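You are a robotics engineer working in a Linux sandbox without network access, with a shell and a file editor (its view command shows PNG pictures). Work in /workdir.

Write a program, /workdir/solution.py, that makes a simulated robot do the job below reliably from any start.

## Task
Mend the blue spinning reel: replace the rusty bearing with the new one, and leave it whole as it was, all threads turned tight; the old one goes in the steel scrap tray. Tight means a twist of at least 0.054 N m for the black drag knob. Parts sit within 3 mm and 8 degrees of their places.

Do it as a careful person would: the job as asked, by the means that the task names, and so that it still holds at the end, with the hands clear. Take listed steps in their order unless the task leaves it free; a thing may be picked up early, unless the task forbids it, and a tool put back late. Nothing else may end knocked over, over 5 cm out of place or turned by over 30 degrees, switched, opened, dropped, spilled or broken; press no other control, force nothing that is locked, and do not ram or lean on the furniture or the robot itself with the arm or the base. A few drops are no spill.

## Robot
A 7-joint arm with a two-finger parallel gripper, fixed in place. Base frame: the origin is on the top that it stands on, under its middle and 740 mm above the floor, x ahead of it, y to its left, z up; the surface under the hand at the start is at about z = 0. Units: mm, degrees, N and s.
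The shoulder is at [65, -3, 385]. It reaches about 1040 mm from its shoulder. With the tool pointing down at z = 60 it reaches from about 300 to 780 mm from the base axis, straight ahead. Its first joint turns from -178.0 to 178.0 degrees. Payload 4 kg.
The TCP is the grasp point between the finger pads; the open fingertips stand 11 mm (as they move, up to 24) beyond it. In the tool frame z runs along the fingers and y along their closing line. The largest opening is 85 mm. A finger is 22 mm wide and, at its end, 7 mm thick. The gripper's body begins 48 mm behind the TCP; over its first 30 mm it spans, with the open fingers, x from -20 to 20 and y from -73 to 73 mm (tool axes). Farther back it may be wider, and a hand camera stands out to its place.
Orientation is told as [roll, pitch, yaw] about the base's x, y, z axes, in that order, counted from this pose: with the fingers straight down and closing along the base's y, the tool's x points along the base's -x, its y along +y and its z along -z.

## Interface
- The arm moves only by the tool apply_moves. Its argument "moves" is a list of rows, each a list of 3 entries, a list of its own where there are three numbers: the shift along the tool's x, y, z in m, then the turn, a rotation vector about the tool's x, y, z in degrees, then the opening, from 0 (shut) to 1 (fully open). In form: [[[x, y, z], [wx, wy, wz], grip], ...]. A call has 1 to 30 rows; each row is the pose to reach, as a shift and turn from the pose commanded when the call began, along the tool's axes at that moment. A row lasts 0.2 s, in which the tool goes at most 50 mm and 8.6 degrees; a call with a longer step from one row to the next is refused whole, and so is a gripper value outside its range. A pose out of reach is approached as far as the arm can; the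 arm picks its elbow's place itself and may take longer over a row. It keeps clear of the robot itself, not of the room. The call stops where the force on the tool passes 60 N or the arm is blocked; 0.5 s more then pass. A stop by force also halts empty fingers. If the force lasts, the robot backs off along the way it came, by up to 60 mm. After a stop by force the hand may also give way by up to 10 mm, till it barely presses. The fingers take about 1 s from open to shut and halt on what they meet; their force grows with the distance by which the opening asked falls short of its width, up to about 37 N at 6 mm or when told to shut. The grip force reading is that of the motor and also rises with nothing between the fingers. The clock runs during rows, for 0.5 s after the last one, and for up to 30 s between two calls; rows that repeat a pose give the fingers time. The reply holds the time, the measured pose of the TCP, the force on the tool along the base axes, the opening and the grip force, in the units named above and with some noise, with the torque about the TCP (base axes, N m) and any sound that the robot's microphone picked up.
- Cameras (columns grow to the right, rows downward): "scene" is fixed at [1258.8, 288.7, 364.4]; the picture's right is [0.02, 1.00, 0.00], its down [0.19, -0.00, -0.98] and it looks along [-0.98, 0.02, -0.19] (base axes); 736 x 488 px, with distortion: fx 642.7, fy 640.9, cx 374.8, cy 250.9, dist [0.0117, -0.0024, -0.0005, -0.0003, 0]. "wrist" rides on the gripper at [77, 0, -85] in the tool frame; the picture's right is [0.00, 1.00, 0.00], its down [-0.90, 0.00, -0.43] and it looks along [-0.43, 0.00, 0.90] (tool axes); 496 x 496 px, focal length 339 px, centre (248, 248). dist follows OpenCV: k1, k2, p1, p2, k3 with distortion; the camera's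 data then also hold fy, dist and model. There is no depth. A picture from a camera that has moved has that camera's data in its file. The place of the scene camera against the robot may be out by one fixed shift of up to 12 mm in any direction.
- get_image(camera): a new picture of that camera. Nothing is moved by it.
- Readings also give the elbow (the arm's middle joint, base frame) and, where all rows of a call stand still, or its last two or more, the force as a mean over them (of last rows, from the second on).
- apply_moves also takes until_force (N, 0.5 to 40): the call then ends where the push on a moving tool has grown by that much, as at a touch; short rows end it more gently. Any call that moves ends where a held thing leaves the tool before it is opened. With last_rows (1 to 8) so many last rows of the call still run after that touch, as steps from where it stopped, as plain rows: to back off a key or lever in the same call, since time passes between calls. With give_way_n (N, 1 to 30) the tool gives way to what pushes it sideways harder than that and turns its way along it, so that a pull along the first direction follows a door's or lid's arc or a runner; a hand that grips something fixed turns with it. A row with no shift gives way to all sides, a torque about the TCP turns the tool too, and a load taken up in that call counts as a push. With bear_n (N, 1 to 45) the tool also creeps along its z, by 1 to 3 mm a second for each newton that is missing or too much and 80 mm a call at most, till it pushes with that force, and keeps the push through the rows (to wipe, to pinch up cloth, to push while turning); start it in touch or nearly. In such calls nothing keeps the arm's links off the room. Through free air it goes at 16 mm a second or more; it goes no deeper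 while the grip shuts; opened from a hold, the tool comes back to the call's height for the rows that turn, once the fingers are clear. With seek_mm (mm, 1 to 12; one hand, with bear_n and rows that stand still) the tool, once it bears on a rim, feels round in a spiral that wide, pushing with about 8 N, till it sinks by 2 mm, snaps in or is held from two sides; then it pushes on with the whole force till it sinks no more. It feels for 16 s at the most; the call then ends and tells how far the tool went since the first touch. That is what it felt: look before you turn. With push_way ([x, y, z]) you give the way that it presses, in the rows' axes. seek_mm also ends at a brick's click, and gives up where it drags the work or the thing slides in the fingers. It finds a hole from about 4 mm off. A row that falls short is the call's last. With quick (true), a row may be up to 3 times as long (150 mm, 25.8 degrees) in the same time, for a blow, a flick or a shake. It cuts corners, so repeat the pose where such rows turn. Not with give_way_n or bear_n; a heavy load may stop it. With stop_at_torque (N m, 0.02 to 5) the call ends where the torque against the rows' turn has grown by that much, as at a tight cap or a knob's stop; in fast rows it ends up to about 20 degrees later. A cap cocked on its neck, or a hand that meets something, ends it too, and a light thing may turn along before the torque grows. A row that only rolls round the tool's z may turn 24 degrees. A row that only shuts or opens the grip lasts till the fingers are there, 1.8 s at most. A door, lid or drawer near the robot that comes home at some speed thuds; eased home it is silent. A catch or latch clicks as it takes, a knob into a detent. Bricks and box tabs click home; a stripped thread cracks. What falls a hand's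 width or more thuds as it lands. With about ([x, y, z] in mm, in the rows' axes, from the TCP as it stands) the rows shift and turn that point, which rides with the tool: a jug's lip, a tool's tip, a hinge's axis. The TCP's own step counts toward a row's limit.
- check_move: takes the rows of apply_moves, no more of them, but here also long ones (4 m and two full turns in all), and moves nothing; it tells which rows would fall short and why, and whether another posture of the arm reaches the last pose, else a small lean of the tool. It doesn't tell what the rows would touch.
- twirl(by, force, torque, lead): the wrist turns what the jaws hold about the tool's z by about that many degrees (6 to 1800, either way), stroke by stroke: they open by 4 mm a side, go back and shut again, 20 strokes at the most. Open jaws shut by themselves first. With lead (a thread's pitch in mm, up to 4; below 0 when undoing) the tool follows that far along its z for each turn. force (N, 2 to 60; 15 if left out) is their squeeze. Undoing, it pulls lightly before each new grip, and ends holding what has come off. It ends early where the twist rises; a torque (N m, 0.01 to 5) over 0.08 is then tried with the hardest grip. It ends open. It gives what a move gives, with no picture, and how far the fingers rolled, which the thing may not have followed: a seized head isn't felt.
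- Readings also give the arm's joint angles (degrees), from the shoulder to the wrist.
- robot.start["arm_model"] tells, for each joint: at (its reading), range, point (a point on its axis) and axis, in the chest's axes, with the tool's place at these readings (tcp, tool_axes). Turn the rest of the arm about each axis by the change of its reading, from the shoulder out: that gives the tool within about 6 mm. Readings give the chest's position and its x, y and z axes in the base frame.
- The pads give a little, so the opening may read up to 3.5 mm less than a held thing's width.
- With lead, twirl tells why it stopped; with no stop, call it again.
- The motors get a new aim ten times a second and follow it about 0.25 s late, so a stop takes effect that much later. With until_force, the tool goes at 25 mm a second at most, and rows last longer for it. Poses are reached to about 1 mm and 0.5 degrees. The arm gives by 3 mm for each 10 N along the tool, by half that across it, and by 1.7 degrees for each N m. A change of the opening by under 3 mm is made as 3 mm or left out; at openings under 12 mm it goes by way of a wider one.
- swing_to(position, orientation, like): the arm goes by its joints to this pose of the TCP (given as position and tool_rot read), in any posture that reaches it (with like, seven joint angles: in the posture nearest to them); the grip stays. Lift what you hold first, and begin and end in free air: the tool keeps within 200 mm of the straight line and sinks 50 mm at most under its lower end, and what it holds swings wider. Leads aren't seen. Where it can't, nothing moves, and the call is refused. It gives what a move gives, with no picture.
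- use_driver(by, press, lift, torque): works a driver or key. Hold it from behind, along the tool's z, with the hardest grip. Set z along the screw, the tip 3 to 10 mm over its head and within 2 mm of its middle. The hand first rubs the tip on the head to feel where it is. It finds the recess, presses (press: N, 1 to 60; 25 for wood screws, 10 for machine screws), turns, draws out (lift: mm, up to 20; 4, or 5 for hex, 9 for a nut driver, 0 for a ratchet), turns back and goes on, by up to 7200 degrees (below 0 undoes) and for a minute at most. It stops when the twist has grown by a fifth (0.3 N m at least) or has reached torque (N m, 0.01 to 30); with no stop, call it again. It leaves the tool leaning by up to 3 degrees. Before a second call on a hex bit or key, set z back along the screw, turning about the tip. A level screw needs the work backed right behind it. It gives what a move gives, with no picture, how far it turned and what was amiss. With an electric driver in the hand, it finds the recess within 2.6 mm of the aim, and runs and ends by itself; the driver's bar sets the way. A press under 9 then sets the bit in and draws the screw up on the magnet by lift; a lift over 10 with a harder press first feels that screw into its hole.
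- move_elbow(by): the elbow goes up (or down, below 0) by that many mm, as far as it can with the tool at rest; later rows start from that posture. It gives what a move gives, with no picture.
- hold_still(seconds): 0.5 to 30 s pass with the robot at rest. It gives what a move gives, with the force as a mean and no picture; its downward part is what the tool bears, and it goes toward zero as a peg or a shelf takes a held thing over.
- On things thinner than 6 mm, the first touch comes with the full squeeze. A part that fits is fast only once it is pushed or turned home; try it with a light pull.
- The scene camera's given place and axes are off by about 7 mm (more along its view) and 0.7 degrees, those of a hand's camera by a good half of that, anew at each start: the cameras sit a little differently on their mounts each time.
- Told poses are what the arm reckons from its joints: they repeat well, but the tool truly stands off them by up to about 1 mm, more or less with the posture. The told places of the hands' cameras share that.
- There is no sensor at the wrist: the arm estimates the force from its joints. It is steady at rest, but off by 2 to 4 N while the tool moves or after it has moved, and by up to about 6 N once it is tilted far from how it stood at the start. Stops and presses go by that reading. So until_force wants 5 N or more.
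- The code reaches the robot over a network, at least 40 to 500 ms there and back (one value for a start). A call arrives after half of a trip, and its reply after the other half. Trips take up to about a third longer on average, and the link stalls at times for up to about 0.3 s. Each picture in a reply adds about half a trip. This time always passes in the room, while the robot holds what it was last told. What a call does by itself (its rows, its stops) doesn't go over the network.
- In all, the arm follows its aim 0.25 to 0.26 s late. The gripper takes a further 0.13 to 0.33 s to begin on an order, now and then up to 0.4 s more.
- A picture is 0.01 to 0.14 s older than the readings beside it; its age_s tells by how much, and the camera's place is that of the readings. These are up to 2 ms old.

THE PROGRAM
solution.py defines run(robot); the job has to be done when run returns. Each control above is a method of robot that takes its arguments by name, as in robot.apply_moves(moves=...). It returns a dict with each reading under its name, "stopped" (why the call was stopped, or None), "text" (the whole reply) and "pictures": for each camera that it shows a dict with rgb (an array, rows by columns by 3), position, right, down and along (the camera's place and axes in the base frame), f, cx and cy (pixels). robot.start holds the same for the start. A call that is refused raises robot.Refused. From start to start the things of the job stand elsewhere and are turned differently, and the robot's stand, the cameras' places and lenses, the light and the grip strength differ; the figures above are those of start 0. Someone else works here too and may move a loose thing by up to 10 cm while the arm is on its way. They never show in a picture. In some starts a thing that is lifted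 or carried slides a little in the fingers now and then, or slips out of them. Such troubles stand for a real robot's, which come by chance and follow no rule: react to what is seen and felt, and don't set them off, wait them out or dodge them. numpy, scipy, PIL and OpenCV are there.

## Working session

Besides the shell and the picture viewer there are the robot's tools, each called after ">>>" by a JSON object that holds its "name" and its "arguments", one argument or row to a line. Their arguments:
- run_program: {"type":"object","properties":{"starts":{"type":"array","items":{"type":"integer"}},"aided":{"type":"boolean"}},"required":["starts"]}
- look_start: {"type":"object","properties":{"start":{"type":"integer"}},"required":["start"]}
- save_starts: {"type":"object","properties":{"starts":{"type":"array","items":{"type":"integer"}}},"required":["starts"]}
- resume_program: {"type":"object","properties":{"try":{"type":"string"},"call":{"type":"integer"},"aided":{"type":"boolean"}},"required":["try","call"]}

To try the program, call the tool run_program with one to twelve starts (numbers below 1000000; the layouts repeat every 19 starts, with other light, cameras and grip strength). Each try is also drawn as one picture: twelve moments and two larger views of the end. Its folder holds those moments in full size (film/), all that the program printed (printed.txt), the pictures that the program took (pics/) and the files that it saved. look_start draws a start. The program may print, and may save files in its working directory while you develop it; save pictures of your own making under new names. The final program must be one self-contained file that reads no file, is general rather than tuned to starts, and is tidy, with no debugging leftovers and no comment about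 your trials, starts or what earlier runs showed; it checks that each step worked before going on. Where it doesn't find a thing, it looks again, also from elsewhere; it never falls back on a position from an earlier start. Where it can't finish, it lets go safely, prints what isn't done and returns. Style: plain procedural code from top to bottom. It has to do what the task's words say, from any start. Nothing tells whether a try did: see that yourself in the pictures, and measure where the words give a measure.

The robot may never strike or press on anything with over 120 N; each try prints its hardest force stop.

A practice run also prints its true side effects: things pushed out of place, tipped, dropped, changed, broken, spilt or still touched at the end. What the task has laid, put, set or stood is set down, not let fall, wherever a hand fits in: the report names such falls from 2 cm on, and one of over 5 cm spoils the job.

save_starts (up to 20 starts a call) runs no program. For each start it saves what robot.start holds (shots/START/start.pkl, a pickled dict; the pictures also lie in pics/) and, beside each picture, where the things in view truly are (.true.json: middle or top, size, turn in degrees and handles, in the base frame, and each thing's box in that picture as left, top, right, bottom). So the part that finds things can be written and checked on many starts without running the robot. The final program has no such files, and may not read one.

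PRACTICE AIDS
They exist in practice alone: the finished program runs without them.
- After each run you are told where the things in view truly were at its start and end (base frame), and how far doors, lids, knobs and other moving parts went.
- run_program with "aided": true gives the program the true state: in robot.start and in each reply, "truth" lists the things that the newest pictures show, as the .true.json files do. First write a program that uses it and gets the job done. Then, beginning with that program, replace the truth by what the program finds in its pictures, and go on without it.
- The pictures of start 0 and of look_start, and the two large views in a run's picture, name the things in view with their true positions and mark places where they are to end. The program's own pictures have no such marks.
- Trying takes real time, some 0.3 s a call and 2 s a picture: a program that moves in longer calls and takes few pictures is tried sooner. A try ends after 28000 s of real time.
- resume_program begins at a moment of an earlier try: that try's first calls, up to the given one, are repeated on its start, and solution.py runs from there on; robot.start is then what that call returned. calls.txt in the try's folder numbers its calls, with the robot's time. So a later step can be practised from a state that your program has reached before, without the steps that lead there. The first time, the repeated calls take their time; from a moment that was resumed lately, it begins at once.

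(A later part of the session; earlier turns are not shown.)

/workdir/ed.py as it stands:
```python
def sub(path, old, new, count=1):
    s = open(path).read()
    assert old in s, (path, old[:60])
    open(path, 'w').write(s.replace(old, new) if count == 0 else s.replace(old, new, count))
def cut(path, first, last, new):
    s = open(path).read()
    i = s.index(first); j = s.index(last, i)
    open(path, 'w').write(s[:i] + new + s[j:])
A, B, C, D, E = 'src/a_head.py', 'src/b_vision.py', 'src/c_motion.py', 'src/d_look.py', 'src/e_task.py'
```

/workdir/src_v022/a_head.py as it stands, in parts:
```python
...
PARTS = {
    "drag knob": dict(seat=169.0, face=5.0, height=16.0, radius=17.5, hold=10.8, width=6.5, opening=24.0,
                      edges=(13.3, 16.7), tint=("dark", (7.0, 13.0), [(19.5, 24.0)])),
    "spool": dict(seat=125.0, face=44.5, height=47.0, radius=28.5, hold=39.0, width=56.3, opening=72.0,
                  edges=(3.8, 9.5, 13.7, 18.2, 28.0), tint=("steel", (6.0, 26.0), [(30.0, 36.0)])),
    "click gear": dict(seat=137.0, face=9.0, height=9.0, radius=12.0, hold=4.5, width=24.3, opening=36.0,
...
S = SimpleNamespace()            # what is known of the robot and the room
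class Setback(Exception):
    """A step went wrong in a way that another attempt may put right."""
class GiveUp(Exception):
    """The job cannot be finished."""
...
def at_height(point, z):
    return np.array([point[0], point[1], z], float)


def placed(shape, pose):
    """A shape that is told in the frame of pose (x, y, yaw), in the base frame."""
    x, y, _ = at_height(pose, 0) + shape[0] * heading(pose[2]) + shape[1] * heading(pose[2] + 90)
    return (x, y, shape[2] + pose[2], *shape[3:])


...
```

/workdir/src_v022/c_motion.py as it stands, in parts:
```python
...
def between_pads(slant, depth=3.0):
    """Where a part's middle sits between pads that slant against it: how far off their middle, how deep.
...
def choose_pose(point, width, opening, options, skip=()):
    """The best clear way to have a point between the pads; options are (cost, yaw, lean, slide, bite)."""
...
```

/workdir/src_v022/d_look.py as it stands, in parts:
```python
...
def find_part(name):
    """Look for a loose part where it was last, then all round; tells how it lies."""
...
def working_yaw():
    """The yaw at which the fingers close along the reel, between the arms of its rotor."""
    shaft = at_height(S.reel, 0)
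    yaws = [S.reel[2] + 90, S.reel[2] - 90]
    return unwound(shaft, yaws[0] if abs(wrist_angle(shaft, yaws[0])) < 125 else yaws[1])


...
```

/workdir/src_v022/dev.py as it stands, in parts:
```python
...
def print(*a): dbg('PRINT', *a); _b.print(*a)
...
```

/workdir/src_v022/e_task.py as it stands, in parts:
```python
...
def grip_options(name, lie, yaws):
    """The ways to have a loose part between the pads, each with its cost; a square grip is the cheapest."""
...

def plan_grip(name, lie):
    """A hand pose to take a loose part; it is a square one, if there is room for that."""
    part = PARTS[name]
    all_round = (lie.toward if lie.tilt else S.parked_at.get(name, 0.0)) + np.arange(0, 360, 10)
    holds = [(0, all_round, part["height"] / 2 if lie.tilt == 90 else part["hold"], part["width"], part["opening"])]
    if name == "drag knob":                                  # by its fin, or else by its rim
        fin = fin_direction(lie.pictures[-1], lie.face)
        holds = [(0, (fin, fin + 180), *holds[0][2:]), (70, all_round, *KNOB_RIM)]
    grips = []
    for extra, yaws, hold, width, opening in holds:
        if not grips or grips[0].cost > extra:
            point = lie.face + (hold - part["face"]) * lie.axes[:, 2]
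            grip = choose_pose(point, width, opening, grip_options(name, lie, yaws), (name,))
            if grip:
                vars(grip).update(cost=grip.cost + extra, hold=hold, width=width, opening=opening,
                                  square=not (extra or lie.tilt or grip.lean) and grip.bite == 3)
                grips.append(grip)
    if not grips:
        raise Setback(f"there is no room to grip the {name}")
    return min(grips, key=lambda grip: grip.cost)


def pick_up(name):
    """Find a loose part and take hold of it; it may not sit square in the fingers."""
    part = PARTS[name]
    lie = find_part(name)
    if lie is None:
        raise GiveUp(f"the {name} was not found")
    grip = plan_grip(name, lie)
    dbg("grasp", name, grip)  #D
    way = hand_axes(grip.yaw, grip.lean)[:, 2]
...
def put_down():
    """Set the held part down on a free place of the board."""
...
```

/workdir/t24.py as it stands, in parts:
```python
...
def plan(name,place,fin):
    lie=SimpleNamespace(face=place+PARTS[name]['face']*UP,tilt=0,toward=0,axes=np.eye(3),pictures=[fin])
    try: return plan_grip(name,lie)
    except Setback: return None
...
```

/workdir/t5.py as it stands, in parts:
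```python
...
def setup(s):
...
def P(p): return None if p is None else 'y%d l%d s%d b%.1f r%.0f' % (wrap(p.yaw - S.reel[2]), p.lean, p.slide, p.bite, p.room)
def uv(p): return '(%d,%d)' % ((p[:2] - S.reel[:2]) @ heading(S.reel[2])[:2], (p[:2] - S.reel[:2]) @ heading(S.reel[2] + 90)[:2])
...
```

```bash
cd /workdir && ls runs | tail -15; grep -v -E "^   \.|touch$|^PIC" runs/022_start66/log.txt | tail -60; cat t5.py; cat src/dev.py; cat pl.py
```

```text
021_start56
021_start60
021_start72
022_start48
022_start49
022_start50
022_start53
022_start57
022_start59
022_start66
022_start70
022_start73
022_start75
022_start79
022_start89
  is_part rusty bearing [583.3  138.12 137.  ] [0. 0. 1.] [0.53] [0.59]
tray pose [800.47 217.92  43.17] offset=[-2.77 -4.8  20.67] yaw=60.00 lean=-15 slide=0.00 bite=3.00 room=10.50 cost=22.50
tray near 0.92 [802.81 222.86 140.  ]
  likely rusty bearing 0.80 [817.32 237.94  23.  ]
  flat rusty bearing 0.88 [821.42 240.39  15.  ]
  is_part rusty bearing [823.16 242.43   9.  ] [0. 0. 1.] [0.48 0.51] [0.58 0.7 ]
tray 0.91 [803.89 223.47 140.  ]
===== fit the new bearing
  is_part collar [582.83 138.4  128.  ] [0. 0. 1.] [0.66] [0.64]
  likely new bearing 1.09 [648.78  80.66  23.  ]
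  flat new bearing 1.27 [648.93  80.76  21.  ]
  is_part new bearing [649.19  80.49  23.  ] [0. 0. 1.] [0.88 0.83] [0.85 0.74]
grasp new bearing offset=[ 0.79 -1.36 23.75] yaw=120.00 lean=-22.50 slide=7.63 bite=1.85 room=11.06 cost=62.47 hold=4.50 width=19.70 opening=32.00 square=False
PRINT the fingers closed to 0.0 mm and missed the new bearing; trying again
  is_part collar [583.06 138.01 128.  ] [0. 0. 1.] [0.66] [0.64]
  likely new bearing 1.07 [680.42 109.02  23.  ]
  flat new bearing 1.29 [680.57 109.51  21.  ]
  is_part new bearing [680.78 109.09  23.  ] [0. 0. 1.] [0.91 0.88] [0.85 0.81]
  slanted new bearing 1.30 [680.64 109.38  21.55] 6 294
  flat again 1.29
PRINT there is no room to grip the new bearing; trying again
  is_part collar [583.11 138.23 128.  ] [0. 0. 1.] [0.67] [0.64]
  likely new bearing 1.08 [680.65 109.53  23.  ]
  flat new bearing 1.30 [680.72 109.66  21.  ]
  is_part new bearing [681.06 109.31  23.  ] [0. 0. 1.] [0.87 0.87] [0.83 0.79]
  slanted new bearing 1.30 [680.59 109.82  20.02] 6 342
  flat again 1.25
PRINT there is no room to grip the new bearing; trying again
  is_part collar [582.66 138.36 128.  ] [0. 0. 1.] [0.66] [0.64]
  likely new bearing 1.10 [681.06 109.58  23.  ]
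  flat new bearing 1.29 [681.   109.87  21.  ]
  is_part new bearing [681.33 109.55  23.  ] [0. 0. 1.] [0.9  0.89] [0.88 0.83]
  slanted new bearing 1.30 [681.11 109.77  21.57] 6 328
  flat again 1.29
PRINT there is no room to grip the new bearing; trying again
  is_part collar [582.91 138.32 128.  ] [0. 0. 1.] [0.66] [0.64]
  likely new bearing 1.09 [681.04 109.74  23.  ]
  flat new bearing 1.31 [680.92 109.78  21.  ]
  is_part new bearing [681.24 109.44  23.  ] [0. 0. 1.] [0.89 0.87] [0.86 0.81]
  slanted new bearing 1.30 [681.   109.69  21.53] 6 312
  flat again 1.27
PRINT there is no room to grip the new bearing; trying again
  is_part collar [582.89 138.13 128.  ] [0. 0. 1.] [0.65] [0.65]
  likely new bearing 1.10 [680.41 109.26  23.  ]
  flat new bearing 1.26 [680.6  109.51  21.  ]
  is_part new bearing [680.92 109.21  23.  ] [0. 0. 1.] [0.88 0.86] [0.84 0.77]
  slanted new bearing 1.28 [680.71 109.43  21.53] 6 310
  flat again 1.25
PRINT there is no room to grip the new bearing; trying again
     >> out of reach, approached as far as the arm can: row 1
  is_part collar [582.89 138.08 128.  ] [0. 0. 1.] [0.67] [0.65]
  likely new bearing 1.11 [680.71 109.24  23.  ]
  flat new bearing 1.27 [680.8  109.54  21.  ]
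  is_part new bearing [681.12 109.22  23.  ] [0. 0. 1.] [0.89 0.86] [0.85 0.8 ]
  slanted new bearing 1.28 [680.91 109.44  21.55] 6 312
  flat again 1.26
PRINT there is no room to grip the new bearing; trying again
PRINT Could not fit the new bearing: too many attempts failed.
PRINT Not done: fit the new bearing; fit the click gear; fit the spool; screw the drag knob tight.
CPU 32.88 wall 910.96
import pickle, json, time, sys, glob
exec(''.join(open(f).read() for f in sorted(glob.glob('src/[a-e]_*.py'))))
def dbg(*a): pass
np.set_printoptions(suppress=True, precision=0, linewidth=160)
def setup(s):
    t = {}
    for c in ['scene', 'wrist']:
        for x in json.load(open(f'shots/{s}/pics/000_{c}.true.json'))['things']: t[x['name']] = x
    st = pickle.load(open(f'shots/{s}/start.pkl', 'rb'))
    model = st['arm_model']; joints = np.array(model['point']) + st['chest position']
    k = t['black drag knob']; reel = np.array([*k['centre'][:2], k['yaw']], float)
    T = t['scrap']
    S.__dict__.clear()
    S.__dict__.update(held=None, shoulder=at_height(joints[0], joints[1][2]), links=np.linalg.norm(np.diff([*joints[1::2], st["position"]], axis=0), axis=1), reel=reel, board=np.array(placed((-10, -15, 0), reel)),
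        tray=np.array([*T['top'][:2], T['yaw']], float), blocked=[], places={}, parked_at={}, yaw=0., stack=[], rise=0, failed_grips=[], last_seen={})
    return t
def P(p): return None if p is None else 'y%d l%d s%d b%.1f r%.0f' % (wrap(p.yaw - S.reel[2]), p.lean, p.slide, p.bite, p.room)
def uv(p): return '(%d,%d)' % ((p[:2] - S.reel[:2]) @ heading(S.reel[2])[:2], (p[:2] - S.reel[:2]) @ heading(S.reel[2] + 90)[:2])
def hold(name, **k):
    S.held = SimpleNamespace(name=name, width=PARTS[name]['width'], square=True, lean=0, slide=0, bite=3, hold=PARTS[name]['hold']); vars(S.held).update(k)
if __name__ == '__main__':
  for s in [int(a) for a in sys.argv[1:]] or range(19):
    t = setup(s); t0 = time.time(); b = t['new bearing']
    c = np.array(b['centre'], float); tilt = b['tilt']
    S.places['new bearing'] = S.last_seen['new bearing'] = c - 4.5 * UP
    out = ['%2d' % s, 'reach %d' % np.linalg.norm(S.reel[:2] - S.shoulder[:2]), 'wrist %d' % wrist_angle(at_height(S.reel, 0), working_yaw())]
    for name in ('drag knob', 'spool', 'click gear'):
        S.yaw = working_yaw() if name != 'drag knob' else turn_strokes()[1]
        hold(name); spot, pos, pose = free_spot(); S.places[name] = spot; S.parked_at[name] = pose.yaw
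        out.append(name[-4:] + uv(spot) + P(pose))
    hold('rusty bearing'); poses = []
    options = [(0.7 * abs(lean), yaw, lean, 0, 3) for yaw in S.yaw + np.arange(-180, 180, 15) for lean in range(-30, 31, 5)]
    for u, v in itertools.product((0, -12, 12), (0, -9, 9)):
        point = at_height(placed((u, v, 0), S.tray), TRAY_FLOOR + 7)
        pose = choose_pose(point, 20, 31, options)
        if pose: poses.append((pose.cost + 0.3 * np.hypot(u, v), pose))
    out.append('tray' + uv(S.tray) + str(P(min(poses, key=lambda o: o[0])[1]) if poses else None))
    S.held = None
    toward = 0
    if tilt > 5:
        d = c[:2] - S.board[:2]; toward = min([S.board[2] + 90 * i for i in range(4)], key=lambda a: -(d @ heading(a)[:2] - BOARD_HALF[int(round((a - S.board[2]) / 90)) % 2]))
    ax = tilted(tilt if tilt > 5 else 0, toward)
    face = c + 4.5 * ax[:, 2]
    if tilt <= 5: face[2] = 23 if c[2] > 12 else 9
    lie = SimpleNamespace(face=face, tilt=tilt if tilt > 5 else 0, toward=toward, axes=ax)
    try:
        g = plan_grip('new bearing', lie); out.append('NEW' + uv(c) + 'z%d ' % c[2] + P(g) + (' sq' if g.square else ' NONSQ'))
        del S.places['new bearing']
        if not g.square:
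            S.yaw = g.yaw; hold('new bearing', square=False, lean=g.lean - slope_along(lie, g.yaw), slide=g.slide, bite=g.bite)
            spot, pos, pose = free_spot(); out.append('-> ' + uv(spot) + P(pose) + ' held lean %d' % S.held.lean)
    except (Setback, GiveUp) as e: out.append('NEW' + uv(c) + repr(e))
    S.held = None
    for name in ('click gear', 'spool'):
        lie = SimpleNamespace(face=S.places[name] + PARTS[name]['face'] * UP, tilt=0, toward=0, axes=np.eye(3))
        g = plan_grip(name, lie); out.append('%d%s' % (wrap(g.yaw - S.parked_at[name]), '' if g.square else 'NONSQ')); del S.places[name]
    print(' | '.join(out), '%.1fs' % (time.time() - t0))

# ======== development wrapper
import pickle as _pk, time as _tm, traceback as _tb
np.set_printoptions(suppress=True, precision=2, linewidth=220)
_LOG = open('log.txt', 'w'); _N = [0]; _T0 = _tm.time(); _T = {}
def _f(x):
    if isinstance(x, (float, np.floating)): return '%.2f' % x
    if isinstance(x, SimpleNamespace): return ' '.join(f'{k}={_f(v)}' for k, v in vars(x).items())
    return str(x)
import builtins as _b
def dbg(*a): _b.print(*[_f(x) for x in a], file=_LOG, flush=True)
def print(*a): dbg('PRINT', *a); _b.print(*a)
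def keep(p):
    _N[0] += 1
    d = {k: v for k, v in p.items() if k not in ('rgb', 'clear')}
    d.update(rgb=cv2.imencode('.png', p['rgb'].round().astype(np.uint8))[1], clear=cv2.imencode('.png', p['clear'])[1], tcp=S.position, axes=S.axes, held=vars(S.held) if S.held else None, truth=_T.get('t'), reel=None if S.reel is None else S.reel.copy(), board=S.board, tray=S.tray, places=dict(S.places))
    _pk.dump(d, open('p%03d.pkl' % _N[0], 'wb'))
    dbg('PIC', _N[0], ' | '.join('%s %s t%s y%s' % (t['name'].split()[-1] if 'bear' not in t['name'] and 'spool' not in t['name'] else t['name'].split()[0], t['centre'], t['tilt'], t['yaw']) for t in _T.get('t') or [] if 'centre' in t and not t['name'].startswith(('reel s', 'spinning'))).replace('.0', ''))
class _Wrap:
    def __init__(s, r): s.r = r; s.start = r.start; s.Refused = r.Refused
    def __getattr__(s, n):
        def call(**k):
            try: r = getattr(s.r, n)(**k)
            except s.r.Refused as e: dbg('REFUSED', n, e); raise
            _T['t'] = r.get('truth')
            if n != 'get_image':
                o = {a: b for a, b in k.items() if a != 'moves'}
                dbg('   .', n[:5], len(k.get('moves', [])), o or '', r['time'], '(%d)' % (_tm.time() - _T0), r['position'], r['tool_rot'], 'F', r['contact_force'], 'Tz', r['torque'][2], 'w', r['width'], 'j', [round(r['joint angles'][i]) for i in (0, 2, 6)])
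                std = ('time','position','tool_rot','contact_force','torque','width','grip_force','joint angles','elbow','chest','joints allow','mean force')
                ex = [l for l in r['text'].split('\n') if not l.startswith(std)]
                if ex: dbg('     >>', ' | '.join(ex).replace("the force on the tool changed by as much as was asked; the commanded pose now lies on the row's line, as far along as the tool got", 'touch')[:300])
            return r
        return call
_run = run
def run(robot):
    t = _tm.process_time(); t1 = _tm.time()
    try: _run(_Wrap(robot))
    except Exception: dbg(_tb.format_exc()); raise
    finally: dbg('CPU', _tm.process_time() - t, 'wall', _tm.time() - t1)
import pickle,glob,re
exec(''.join(open(f).read() for f in sorted(glob.glob('src/[a-e]_*.py'))))
np.set_printoptions(suppress=True, precision=2, linewidth=200)
def dbg(*a): pass
def keep(p): pass
def load(run,n):
    d=pickle.load(open(f'runs/{run}/p{n:03d}.pkl','rb'))
    d['raw']=cv2.imdecode(d['rgb'],1); d['rgb']=balanced(d['raw']); d['clear']=cv2.imdecode(d['clear'],0)
    return d
def tr(d,key):
    for t in d['truth'] or []:
        if key in t['name'] and 'centre' in t: return t
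def state(d):
    S.reel=d['reel']; S.board=d['board']; S.tray=d['tray']; S.places=d['places']; S.blocked=[]
def show(ims,name,nc=6):
    h=max(i.shape[0] for i in ims);w=max(i.shape[1] for i in ims); nr=(len(ims)+nc-1)//nc
    M=np.zeros((nr*h,nc*w,3),np.uint8)
    for k,i in enumerate(ims): M[k//nc*h:k//nc*h+i.shape[0],k%nc*w:k%nc*w+i.shape[1]]=np.clip(i,0,255)
    cv2.imwrite(name,M[...,::-1])
```

```bash
cd /workdir && ls runs/022_start66 | head -20; ls runs/022_start66/film; nproc; sed -n 316,330p <(cat src/c_motion.py src/d_look.py)
```

```text
calls.txt
film
film.png
log.txt
p001.pkl
p002.pkl
p003.pkl
p004.pkl
p005.pkl
p006.pkl
p007.pkl
p008.pkl
p009.pkl
p010.pkl
p011.pkl
p012.pkl
p013.pkl
p014.pkl
p015.pkl
p016.pkl
00_0s.png
01_25s.png
02_50s.png
03_73s.png
04_99s.png
05_130s.png
06_154s.png
07_194s.png
08_242s.png
09_302s.png
10_379s.png
11_451s.png
2
    for yaw, lean in itertools.product(S.yaw + np.arange(-180, 180, 20), (0, 20)):
        axes = hand_axes(yaw, lean)
        position = within_reach(view_pose(point, z, yaw, slant) + 0.5 * lean * (heading(yaw) * -3 + UP), axes)
        along = axes @ (-0.43, 0, 0.903)
        view = dict(position=position + axes @ (77, 0, -85), right=axes[:, 1], down=np.cross(along, axes[:, 1]),
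                    along=along, f=340, cx=248, cy=248, error=np.zeros(6))
        pixels = project(view, rim)
        alike = sum(max(0, apart - math.dist(sight(view, point), sight(other, point))) for other in unlike)
        cost = (0.1 * abs(unwound(position, yaw) - S.yaw) + lean + 300 * alike
                + 100 * hidden(view, rim, reel).mean()
                + max(0, 35 - pixels.min(), pixels[:, 0].max() - 460, pixels[:, 1].max() - 275))
        if abs(wrist_angle(position, yaw)) < 140:
            options.append((cost, yaw, lean, position))
    for _, yaw, lean, position in sorted(options, key=lambda option: option[0]):
        if S.reel is None or clearance([(position, hand_axes(yaw, lean))], hand_boxes(85, 28), reel) > 8:
```

```bash
cd /workdir && grep -n -E "PIC|PRINT|=====|grasp" runs/022_start66/log.txt | cut -c1-100 | sed -n 30,75p; head -5 runs/022_start66/calls.txt
```

```text
190:PIC 25 
194:PIC 26 
198:PIC 27 
200:===== fit the new bearing
202:PIC 28 
205:PIC 29 
208:PIC 30 
211:grasp new bearing offset=[ 0.79 -1.36 23.75] yaw=120.00 lean=-22.50 slide=7.63 bite=1.85 room=11
216:PIC 31 
218:PIC 32 
222:PRINT the fingers closed to 0.0 mm and missed the new bearing; trying again
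226:PIC 33 
229:PIC 34 
232:PIC 35 
236:PIC 36 
238:PIC 37 
241:PRINT there is no room to grip the new bearing; trying again
243:PIC 38 
246:PIC 39 
249:PIC 40 
253:PIC 41 
255:PIC 42 
258:PRINT there is no room to grip the new bearing; trying again
260:PIC 43 
263:PIC 44 
266:PIC 45 
270:PIC 46 
272:PIC 47 
275:PRINT there is no room to grip the new bearing; trying again
277:PIC 48 
280:PIC 49 
283:PIC 50 
287:PIC 51 
289:PIC 52 
292:PRINT there is no room to grip the new bearing; trying again
294:PIC 53 
297:PIC 54 
300:PIC 55 
304:PIC 56 
306:PIC 57 
309:PRINT there is no room to grip the new bearing; trying again
313:PIC 58 
316:PIC 59 
319:PIC 60 
323:PIC 61 
325:PIC 62 
1 0.1 s get_image
2 0.4 s get_image
3 1.4 s apply_moves
4 9.5 s swing_to
5 10.4 s apply_moves
```

View /workdir/runs/022_start66/film.png

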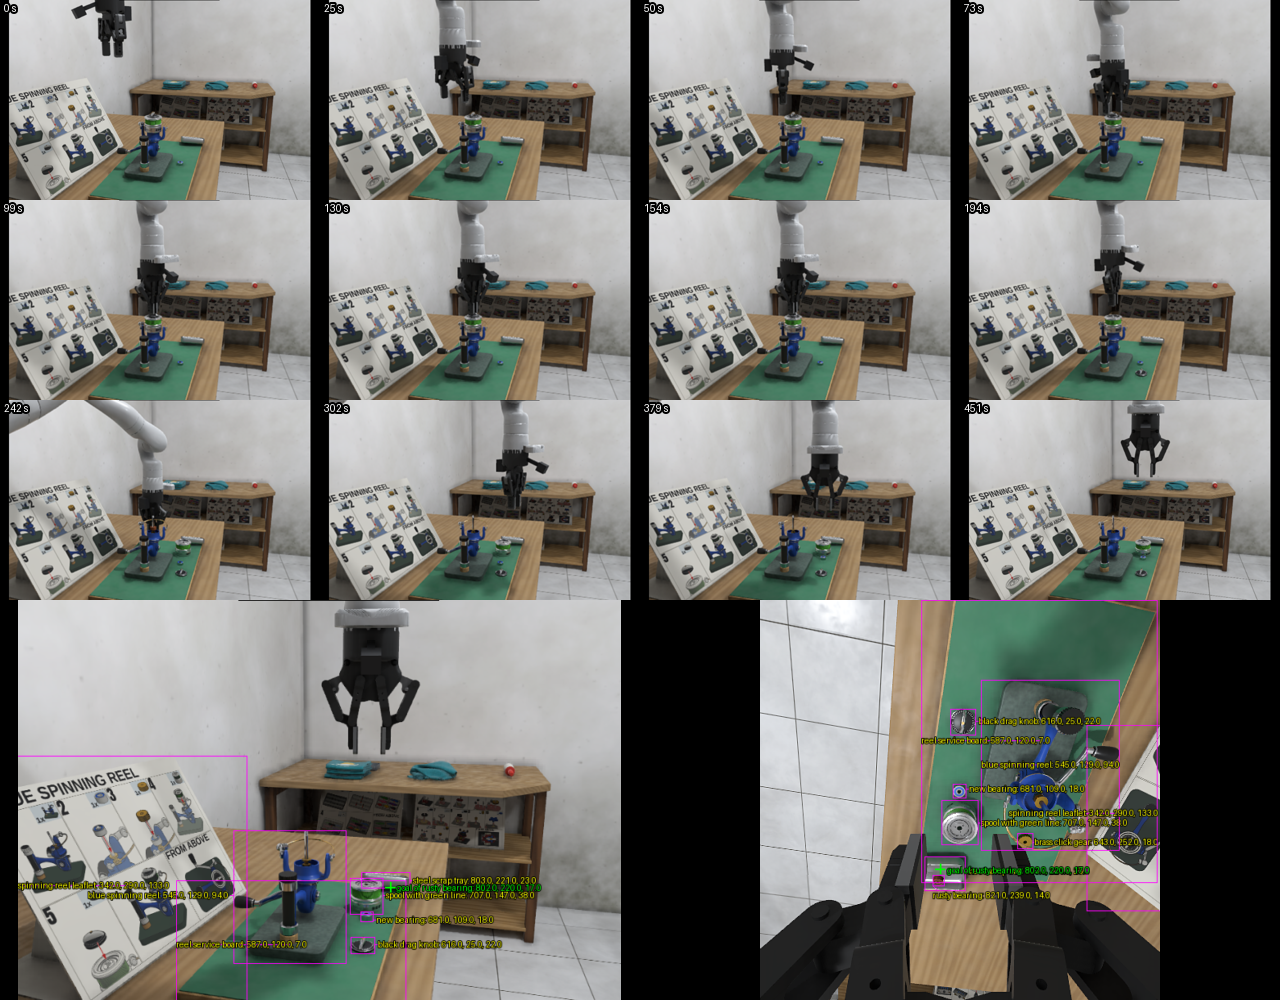

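```bash
cd /workdir && cat moved.py | head -40; python3 moved.py 2>&1 | tail -40
```

```text
import re,sys,glob,numpy as np
for f in sorted(sum([glob.glob(f'runs/{r}_start*/log.txt') for r in sys.argv[1:]],[])):
    last={}; pos=None; L=open(f).read().split('\n'); held_between={}
    for i,l in enumerate(L):
        m=re.match(r'   \..*\(\d+\) \[([^\]]*)\].* w ([\d.]+)',l)
        if m: pos=m.group(1)
        if l.startswith('PIC'):
            for n,c in re.findall(r'(\w+) \[([^\]]*)\] t',l):
                c=np.array(eval(c),float)
                if n in last and np.linalg.norm(c[:2]-last[n][0][:2])>12 and last[n][0][2]<60 and c[2]<60:
                    mid=[x for x in L[last[n][1]:i] if x.startswith(('PRINT','spot'))]
                    print(f[5:16],n,last[n][0],'->',c,'d=%d'%np.linalg.norm(c-last[n][0]),'| tcp',last[n][2],'->',pos,'|',[x[:50] for x in mid])
                last[n]=(c,i,pos)
```

```bash
cd /workdir && cat > fix.py <<'EOF'
from ed import *
sub(E, '''def plan_grip(name, lie):
    """A hand pose to take a loose part; it is a square one, if there is room for that."""''',
'''def plan_grip(name, lie, skip=()):
    """A hand pose to take a loose part, or None; it is a square one, if there is room for that."""''')
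sub(E, 'grip_options(name, lie, yaws), (name,))', 'grip_options(name, lie, yaws), (name, *skip))')
sub(E, '''    if not grips:
        raise Setback(f"there is no room to grip the {name}")
    return min(grips, key=lambda grip: grip.cost)


def pick_up(name):
    """Find a loose part and take hold of it; it may not sit square in the fingers."""
    part = PARTS[name]
    lie = find_part(name)
    if lie is None:
        raise GiveUp(f"the {name} was not found")
    grip = plan_grip(name, lie)
''', '''    return min(grips, key=lambda grip: grip.cost, default=None)


def part_in_the_way(name, lie):
    """The parked part without which there would be room to grip another, or None."""
    for other in sorted(set(S.places) - {name, "rusty bearing"}, key=lambda other: math.dist(S.places[other], lie.face)):
        grip = plan_grip(name, lie, (other,))
        if grip and grip.room > 3:
            return other
    return None


def pick_up(name, may_make_room=True):
    """Find a loose part and take hold of it; it may not sit square in the fingers."""
    part = PARTS[name]
    lie = find_part(name)
    if lie is None:
        raise GiveUp(f"the {name} was not found")
    grip = plan_grip(name, lie)
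    other = may_make_room and not (grip and grip.room > 3) and part_in_the_way(name, lie)
    if other:
        print(f"The {other} is in the way of the {name}; parking it elsewhere.")
        pick_up(other, False)
        S.held.square = False
        put_down()
        pick_up(name, False)
        return
    if grip is None:
        raise Setback(f"there is no room to grip the {name}")
''')
EOF
python3 fix.py && sed -i 's/    try: return plan_grip(name,lie)/    return plan_grip(name,lie)/; /except Setback: return None/d' t24.py && time python3 t24.py
```

```text
new bearing 228 none 20 tight 19 | alone: none 8 tight 7
    [(0, '(70,-13)', None, None), (2, '(2,-72)', None, None), (2, '(-1,-72)', None, None), (4, '(69,-50)', None, None), (7, '(55,-68)', None, None), (10, '(138,-34)', None, None), (15, '(82,3)', None, None), (15, '(68,4)', None, None)]
click gear 228 none 20 tight 15 | alone: none 13 tight 13
    [(0, '(39,92)', None, None), (2, '(65,-63)', None, None), (3, '(-20,-73)', None, None), (4, '(117,-7)', None, None), (7, '(56,-66)', None, None), (9, '(64,39)', None, None), (11, '(60,-60)', None, None), (11, '(59,-65)', None, None), (12, '(68,-12)', None, None), (12, '(70,-3)', None, None), (13, '(-145,8)', None, None), (15, '(70,-25)', None, None), (16, '(47,78)', None, None)]
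spool 228 none 0 tight 1 | alone: none 0 tight 1
    []
drag knob 228 none 1 tight 6 | alone: none 1 tight 6
    [(11, '(37,-78)', None, None)]
real	0m47.335s
user	1m30.768s
sys	0m0.071s
```

```bash
cd /workdir && cat > t25.py <<'EOF'
import t5,sys
from t5 import *
from multiprocessing import Pool
cases=[('new bearing',s,u,v) for s,u,v in [(0,70,-13),(2,2,-72),(2,-1,-72),(4,69,-50),(7,55,-68),(10,138,-34),(15,82,3),(15,68,4)]]
cases+=[('click gear',s,u,v) for s,u,v in [(0,39,92),(2,65,-63),(3,-20,-73),(4,117,-7),(7,56,-66),(9,64,39),(11,60,-60),(11,59,-65),(12,68,-12),(12,70,-3),(13,-145,8),(15,70,-25),(16,47,78)]]
def go(c):
    name,s,u,v=c; setup(s); S.yaw=working_yaw(); part=PARTS[name]
    p=at_height(placed((u,v,0),S.reel),14+part['hold'])
    out=[]
    for label,dy,op,slides,leans in [('base',10,0,0,60),('yaw5',5,0,0,60),('narrow',10,-5,0,60),('slide',10,0,1,60),('all',5,-5,1,75)]:
        options=[]
        for yaw in np.arange(0,360,dy):
            for lean in np.arange(-leans,leans+1,7.5):
                for d in (3,1.5):
                    options.append((0.4*abs(lean),yaw,lean,*between_pads(lean,d)))
            if slides:
                for sl in (-8,8): options.append((5,yaw,0.,sl,3))
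        g=choose_pose(p,part['width'],part['opening']+op,options,(name,))
        out.append(label+':'+str(P(g)))
    tu=uv(S.tray); rob=uv(S.shoulder)
    return f'{c} tray{tu} robot{rob} '+' | '.join(out)
if __name__=='__main__':
    with Pool(2) as p:
        for r in p.map(go,cases): print(r)
EOF
time python3 t25.py
```

```text
('new bearing', 0, 70, -13) tray(202,-32) robot(-468,22) base:None | yaw5:None | narrow:None | slide:None | all:None
('new bearing', 2, 2, -72) tray(127,-4) robot(-468,322) base:None | yaw5:None | narrow:None | slide:None | all:y50 l-52 s9 b2.3 r1
('new bearing', 2, -1, -72) tray(127,-4) robot(-468,322) base:None | yaw5:None | narrow:None | slide:None | all:y50 l-52 s9 b2.3 r1
('new bearing', 4, 69, -50) tray(176,1) robot(-418,272) base:None | yaw5:y-180 l-22 s7 b1.9 r4 | narrow:None | slide:None | all:y-180 l-22 s7 b1.9 r4
('new bearing', 7, 55, -68) tray(137,7) robot(-468,322) base:None | yaw5:None | narrow:None | slide:None | all:None
('new bearing', 10, 138, -34) tray(135,23) robot(429,365) base:None | yaw5:None | narrow:None | slide:y70 l0 s-8 b3.0 r5 | all:y75 l0 s-8 b3.0 r6
('new bearing', 15, 82, 3) tray(153,-9) robot(-467,272) base:y-155 l-22 s7 b1.9 r1 | yaw5:y-155 l-22 s7 b1.9 r1 | narrow:y-155 l-22 s7 b1.9 r1 | slide:y-155 l-22 s7 b1.9 r1 | all:y-155 l-22 s7 b1.9 r1
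('new bearing', 15, 68, 4) tray(153,-9) robot(-467,272) base:None | yaw5:None | narrow:None | slide:None | all:None
('click gear', 0, 39, 92) tray(202,-32) robot(-468,22) base:None | yaw5:None | narrow:None | slide:None | all:None
('click gear', 2, 65, -63) tray(127,-4) robot(-468,322) base:None | yaw5:None | narrow:None | slide:None | all:None
('click gear', 3, -20, -73) tray(61,-149) robot(-468,322) base:None | yaw5:None | narrow:None | slide:None | all:y50 l-52 s9 b2.3 r0
('click gear', 4, 117, -7) tray(176,1) robot(-418,272) base:None | yaw5:y-180 l-15 s6 b0.4 r1 | narrow:None | slide:None | all:y-180 l-15 s6 b0.4 r1
('click gear', 7, 56, -66) tray(137,7) robot(-468,322) base:None | yaw5:None | narrow:None | slide:None | all:None
('click gear', 9, 64, 39) tray(211,-96) robot(-467,272) base:None | yaw5:None | narrow:None | slide:None | all:None
('click gear', 11, 60, -60) tray(128,12) robot(-468,322) base:None | yaw5:None | narrow:None | slide:None | all:None
('click gear', 11, 59, -65) tray(128,12) robot(-468,322) base:None | yaw5:None | narrow:None | slide:None | all:None
('click gear', 12, 68, -12) tray(144,-152) robot(-467,222) base:None | yaw5:None | narrow:None | slide:None | all:None
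('click gear', 12, 70, -3) tray(144,-152) robot(-467,222) base:None | yaw5:None | narrow:None | slide:None | all:None
('click gear', 13, -145, 8) tray(129,-18) robot(429,365) base:None | yaw5:None | narrow:None | slide:None | all:None
('click gear', 15, 70, -25) tray(153,-9) robot(-467,272) base:None | yaw5:None | narrow:None | slide:None | all:None
('click gear', 16, 47, 78) tray(207,-112) robot(429,364) base:None | yaw5:None | narrow:None | slide:None | all:None
real	0m28.679s
user	0m50.869s
sys	0m0.060s
```

```bash
cd /workdir && for f in runs/0{15,16,17,18,19,20,21,22}_start*/log.txt; do grep -H -B3 "slipped out" $f | cut -c1-170 | grep -E "\. apply|slipped" | tail -6 | sed 's/runs.//; s/.log.txt//' ; done | awk '{print}' | cut -c1-150 | tail -70
```

```text
015_start4-   . apply 1  181.80 (491) [596.7, -10.2, 231.6] [0.3, 0.1, -123.0] F [-1.1, 1.1, 0.8] Tz -0.07 w 6.30 j [-6, -9, 53]
015_start4-   . apply 6  183.40 (494) [597.1, -10.4, 129.0] [0.0, -0.2, -123.0] F [-0.6, 1.6, 2.4] Tz 0.00 w 0.00 j [-6, -8, 52]
015_start4:PRINT the drag knob slipped out of the fingers; trying again
015_start8-   . apply 7  480.90 (1049) [531.1, 470.8, 233.2] [-0.4, 0.2, -79.0] F [-0.6, -1.0, 0.5] Tz -0.06 w 6.40 j [42, -7, 54]
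015_start8-   . apply 6  482.50 (1053) [534.5, 393.3, 233.4] [0.0, 0.5, -53.4] F [-0.6, 0.5, 2.0] Tz -0.02 w 0.00 j [34, -13, 81]
015_start8:PRINT the drag knob slipped out of the fingers; trying again
016_start14-   . apply 1  220.20 (514) [549.2, 30.8, 162.0] [0.1, 0.2, 134.8] F [-1.4, -0.7, -0.5] Tz 0.12 w 24.30 j [12, 13, -38]
016_start14-   . apply 11 {'until_force': 7.0} 222.00 (520) [549.7, 31.1, 184.0] [0.0, 0.2, 134.8] F [-1.4, 0.3, -2.7] Tz -0.15 w 5.70 j [12, 14, -38]
016_start14:PRINT the click gear slipped out of the fingers; trying again
016_start15-   . apply 1  296.90 (650) [686.9, 45.7, 231.1] [0.1, -0.3, 130.0] F [1.4, 1.7, -2.2] Tz -0.25 w 19.70 j [8, 10, -49]
016_start15-   . apply 3  298.30 (653) [686.9, 45.2, 161.3] [0.0, -15.1, 130.2] F [0.7, 2.5, -1.5] Tz -0.10 w 0.00 j [0, 4, -44]
016_start15:PRINT the new bearing slipped out of the fingers; trying again
019_start13-   . apply 3  453.60 (983) [614.3, 453.6, 162.9] [0.0, 0.0, -88.7] F [0.8, 0.7, -0.4] Tz -0.09 w 23.90 j [35, -26, 47]
019_start13-   . apply 3  455.20 (985) [614.0, 453.5, 97.6] [0.0, -0.1, -88.6] F [1.2, 0.4, 0.9] Tz -0.01 w 0.00 j [35, -26, 46]
019_start13:PRINT the click gear slipped out of the fingers; trying again
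019_start20-   . apply 3  168.40 (469) [500.0, 454.7, 232.1] [0.2, -0.3, -49.6] F [-1.2, 1.2, 1.4] Tz 0.01 w 6.40 j [42, -8, 80]
019_start20-   . apply 4  170.00 (472) [546.7, 461.5, 232.4] [0.1, -0.2, -79.7] F [-0.3, -0.9, 1.5] Tz 0.13 w 0.00 j [43, -2, 56]
019_start20:PRINT the drag knob slipped out of the fingers; trying again
019_start36-   . apply 4  419.40 (915) [475.7, 121.5, 64.7] [-0.2, -0.1, 134.7] F [-1.7, -3.3, -1.1] Tz 0.13 w 24.50 j [27, 16, -34]
019_start36-   . apply 7  421.00 (918) [475.2, 121.4, 175.5] [-0.3, -0.2, 134.7] F [-0.7, -3.0, -1.8] Tz 0.02 w 0.00 j [34, 26, -39]
019_start36:PRINT the click gear slipped out of the fingers; trying again
021_start43-   . apply 4  375.70 (884) [393.8, -249.4, 64.8] [0.0, -0.1, 75.2] F [-0.5, 1.0, 0.3] Tz -0.06 w 24.50 j [-26, 16, -39]
021_start43-   . apply 7  377.70 (887) [393.4, -249.1, 211.8] [0.0, -0.1, 75.2] F [1.2, -0.1, -0.4] Tz 0.04 w 0.00 j [-17, 28, -48]
021_start43:PRINT the click gear slipped out of the fingers; trying again
021_start44-   . apply 1  286.60 (677) [617.8, 327.9, 39.9] [0.1, -0.1, -150.1] F [-0.8, 1.2, 1.5] Tz -0.04 w 19.60 j [29, -4, -3]
021_start44-   . apply 4  288.00 (680) [617.6, 327.9, 65.1] [0.1, -0.1, -150.1] F [0.3, 0.2, -0.3] Tz -0.05 w 0.00 j [29, -4, -3]
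021_start44:PRINT the new bearing slipped out of the fingers; trying again
021_start47-   . apply 1  161.20 (451) [641.1, 69.7, 231.8] [0.2, -0.1, -75.1] F [0.6, -0.8, 0.5] Tz -0.07 w 6.40 j [-1, -16, 89]
021_start47-   . apply 8  163.30 (457) [616.7, 23.7, 232.8] [0.1, 0.2, -135.5] F [1.3, 0.4, 1.1] Tz -0.03 w 0.00 j [1, -2, 41]
021_start47:PRINT the drag knob slipped out of the fingers; trying again
021_start60-   . apply 1  427.40 (962) [685.9, 207.3, 70.4] [-0.4, 0.0, -165.8] F [1.6, 0.6, 0.5] Tz -0.03 w 56.30 j [26, 22, 8]
021_start60-   . apply 4  429.20 (966) [686.1, 206.5, 95.8] [-0.2, 0.1, -165.7] F [0.5, 1.1, -1.2] Tz -0.14 w 17.30 j [26, 22, 8]
021_start60:PRINT the spool slipped out of the fingers; trying again
021_start72-   . apply 3  480.30 (1077) [642.9, 68.7, 231.9] [-0.2, 0.1, -159.9] F [-0.5, -1.1, 3.0] Tz -0.04 w 6.40 j [5, -2, 12]
021_start72-   . apply 8  482.10 (1080) [617.2, 38.3, 233.0] [-0.2, 0.1, 151.8] F [3.0, -1.4, 1.2] Tz -0.06 w 0.00 j [9, 10, -26]
021_start72:PRINT the drag knob slipped out of the fingers; trying again
022_start49-   . apply 2  610.60 (1481) [618.6, 102.5, 201.8] [-0.1, -0.2, -129.2] F [0.2, 1.0, -1.6] Tz -0.01 w 6.90 j [10, 0, 41]
022_start49-   . apply 30 {'stop_at_torque': 0.3} 615.10 (1503) [620.9, 101.0, 208.7] [-0.3, 0.4, 169.8] F [-1.3, 2.0, -1.8] Tz -0.13 w 0.00 j [18, 15
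022_start49:PRINT the drag knob slipped out of the fingers; trying again
022_start59-   . apply 7  335.40 (716) [467.5, 17.6, 232.1] [0.1, 0.2, 150.0] F [-0.5, 1.6, -2.8] Tz -0.14 w 24.40 j [9, 9, -28]
022_start59-   . apply 6  336.60 (719) [576.6, 25.9, 231.6] [0.3, 0.0, 150.0] F [-1.8, 0.7, -1.5] Tz -0.06 w 0.00 j [8, 8, -28]
022_start59:PRINT the click gear slipped out of the fingers; trying again
```

```bash
cd /workdir && cat > fix.py <<'EOF'
from ed import *
sub(E, 'np.arange(0, 360, 10)\n    holds', 'np.arange(0, 360, 5)\n    holds')
EOF
python3 fix.py && time python3 t24.py; sed -n 218,230p runs/022_start66/log.txt | cut -c1-150; grep -n -E " 3[0-2][0-9]\.[0-9] s" runs/022_start66/calls.txt | head -40
```

```text
new bearing 228 none 18 tight 18 | alone: none 8 tight 6
    [(0, '(70,-13)', None, None), (2, '(2,-72)', None, None), (2, '(-1,-72)', None, None), (4, '(69,-50)', None, None), (7, '(55,-68)', None, None), (10, '(138,-34)', None, None), (15, '(82,3)', None, None), (15, '(68,4)', None, None)]
click gear 228 none 19 tight 12 | alone: none 12 tight 8
    [(0, '(39,92)', None, None), (2, '(65,-63)', None, None), (3, '(-20,-73)', None, None), (7, '(56,-66)', None, None), (9, '(64,39)', None, None), (11, '(60,-60)', None, None), (11, '(59,-65)', None, None), (12, '(68,-12)', None, None), (12, '(70,-3)', None, None), (13, '(-145,8)', None, None), (15, '(70,-25)', None, None), (16, '(47,78)', None, None)]
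spool 228 none 0 tight 1 | alone: none 0 tight 1
    []
drag knob 228 none 1 tight 6 | alone: none 1 tight 6
    [(11, '(37,-78)', None, None)]
PIC 32 
   . apply 4 {'until_force': 7.0} 311.10 (692) [650.5, 78.3, 41.4] [-0.2, -22.6, 120.2] F [-0.4, -2.1, -1.0] Tz 0.12 w 31.10 j [4, 16, -39]
   . apply 1  312.60 (694) [650.6, 78.1, 41.5] [-0.2, -22.6, 120.2] F [-0.3, -2.2, -1.0] Tz 0.12 w 0.00 j [4, 16, -39]
   . apply 1  314.10 (696) [650.6, 78.1, 42.7] [-0.2, -22.6, 120.2] F [-0.9, -1.3, -1.1] Tz 0.02 w 31.80 j [4, 16, -39]
PRINT the fingers closed to 0.0 mm and missed the new bearing; trying again
   . apply 5  315.80 (698) [671.0, 41.7, 144.0] [-0.2, -22.5, 120.2] F [1.0, -1.2, -0.6] Tz 0.16 w 31.80 j [0, 17, -43]
   . apply 4  318.10 (701) [671.3, 42.6, 230.9] [-0.1, 0.0, 119.9] F [0.6, -0.6, -0.2] Tz -0.01 w 31.80 j [16, 28, -50]
   . apply 5  319.80 (703) [571.7, 149.1, 231.1] [-0.1, 0.2, 135.0] F [0.6, -1.5, -0.8] Tz -0.10 w 31.80 j [31, 25, -46]
PIC 33 
  is_part collar [583.06 138.01 128.  ] [0. 0. 1.] [0.66] [0.64]
   . apply 2  321.20 (707) [602.8, 127.5, 231.0] [-0.1, -0.1, 135.0] F [0.9, -2.1, -0.3] Tz 0.07 w 31.80 j [26, 24, -44]
PIC 34 
  likely new bearing 1.07 [680.42 109.02  23.  ]
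163:163 300.7 s apply_moves
164:164 300.9 s get_image
165:165 302.5 s apply_moves
166:166 303.4 s apply_moves
167:167 304.8 s apply_moves
168:168 306.1 s apply_moves
169:169 306.3 s get_image
170:170 309.4 s apply_moves
171:171 309.5 s get_image
172:172 311.1 s apply_moves
173:173 312.6 s apply_moves
174:174 314.1 s apply_moves
175:175 315.8 s apply_moves
176:176 318.1 s apply_moves
177:177 319.8 s apply_moves
178:178 320.0 s get_image
179:179 321.2 s apply_moves
180:180 321.4 s get_image
181:181 323.9 s apply_moves
182:182 324.1 s get_image
183:183 328.9 s apply_moves
184:184 329.1 s get_image
real	1m15.755s
user	2m24.944s
sys	0m0.067s
```

```bash
cd /workdir && cat > t25.py <<'EOF'
import t5,sys
from t5 import *
from multiprocessing import Pool
cases=[('new bearing',s,u,v) for s,u,v in [(0,70,-13),(2,2,-72),(2,-1,-72),(4,69,-50),(7,55,-68),(10,138,-34),(15,82,3),(15,68,4)]]
cases+=[('click gear',s,u,v) for s,u,v in [(0,39,92),(2,65,-63),(3,-20,-73),(4,117,-7),(7,56,-66),(9,64,39),(11,60,-60),(11,59,-65),(12,68,-12),(12,70,-3),(13,-145,8),(15,70,-25),(16,47,78)]]
def bp(slant, depth, more):
    angle = np.radians(abs(slant))
    behind = min(11.0, 2.4 / np.tan(2 * angle + 1e-6)) + more
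    return (np.copysign(1, slant) * (behind * np.cos(angle) + depth * np.sin(angle) - 11), depth * np.cos(angle) - behind * np.sin(angle))
def go(c):
    name,s,u,v=c; setup(s); S.yaw=working_yaw(); part=PARTS[name]
    p=at_height(placed((u,v,0),S.reel),14+part['hold'])
    out=[]
    for label,mores,dl in [('base',(0,),7.5),('more7',(0,7),7.5),('more4,8,12',(0,4,8,12),3.75)]:
        options=[]
        for yaw in np.arange(0,360,5):
            for lean in np.arange(-60,61,dl):
                for d in (3,1.5):
                  for m in mores:
                    sl,b=bp(lean,d,m)
                    if abs(sl)<9.5 and b>-2 and (m==0 or d==3): options.append((0.4*abs(lean)+m,yaw,lean,sl,b))
        g=choose_pose(p,part['width'],part['opening'],options,(name,))
        out.append(label+':'+str(P(g)))
    return f'{c} '+' | '.join(out)
if __name__=='__main__':
    with Pool(2) as p:
        for r in p.map(go,cases): print(r)
EOF
time python3 t25.py
```

```text
('new bearing', 0, 70, -13) base:None | more7:y160 l-22 s1 b-0.8 r4 | more4,8,12:y160 l-22 s0 b-1.2 r5
('new bearing', 2, 2, -72) base:None | more7:y85 l-22 s1 b-0.8 r4 | more4,8,12:y85 l-22 s0 b-1.2 r8
('new bearing', 2, -1, -72) base:None | more7:y85 l-22 s1 b-0.8 r4 | more4,8,12:y85 l-22 s0 b-1.2 r8
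('new bearing', 4, 69, -50) base:y-180 l-22 s7 b1.9 r4 | more7:y-175 l-22 s1 b-0.8 r9 | more4,8,12:y150 l-18 s3 b0.5 r8
('new bearing', 7, 55, -68) base:None | more7:None | more4,8,12:y85 l-15 s-5 b-1.3 r7
('new bearing', 10, 138, -34) base:None | more7:y75 l-7 s-5 b0.9 r4 | more4,8,12:y75 l-3 s-8 b1.8 r6
('new bearing', 15, 82, 3) base:y-155 l-22 s7 b1.9 r1 | more7:y-155 l-22 s7 b1.9 r1 | more4,8,12:y-155 l-22 s7 b1.9 r1
('new bearing', 15, 68, 4) base:None | more7:None | more4,8,12:None
('click gear', 0, 39, 92) base:None | more7:None | more4,8,12:None
('click gear', 2, 65, -63) base:None | more7:None | more4,8,12:y90 l-11 s-7 b-0.5 r5
('click gear', 3, -20, -73) base:None | more7:y90 l-22 s1 b-0.8 r12 | more4,8,12:y90 l-22 s0 b-1.2 r12
('click gear', 4, 117, -7) base:y-180 l-15 s6 b0.4 r1 | more7:y-180 l-15 s6 b0.4 r1 | more4,8,12:y-180 l-15 s6 b0.4 r1
('click gear', 7, 56, -66) base:None | more7:None | more4,8,12:y85 l-15 s-5 b-1.3 r3
('click gear', 9, 64, 39) base:None | more7:y-165 l-22 s1 b-0.8 r2 | more4,8,12:y-165 l-22 s0 b-1.2 r3
('click gear', 11, 60, -60) base:None | more7:None | more4,8,12:y100 l-11 s-7 b-0.5 r0
('click gear', 11, 59, -65) base:None | more7:y130 l-7 s-5 b0.9 r0 | more4,8,12:y85 l-11 s-7 b-0.5 r3
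('click gear', 12, 68, -12) base:None | more7:None | more4,8,12:None
('click gear', 12, 70, -3) base:None | more7:None | more4,8,12:None
('click gear', 13, -145, 8) base:None | more7:y-15 l-7 s-5 b0.9 r1 | more4,8,12:y-15 l-7 s-6 b0.8 r2
('click gear', 15, 70, -25) base:None | more7:None | more4,8,12:None
('click gear', 16, 47, 78) base:None | more7:None | more4,8,12:None
real	0m36.773s
user	1m5.270s
sys	0m0.072s
```

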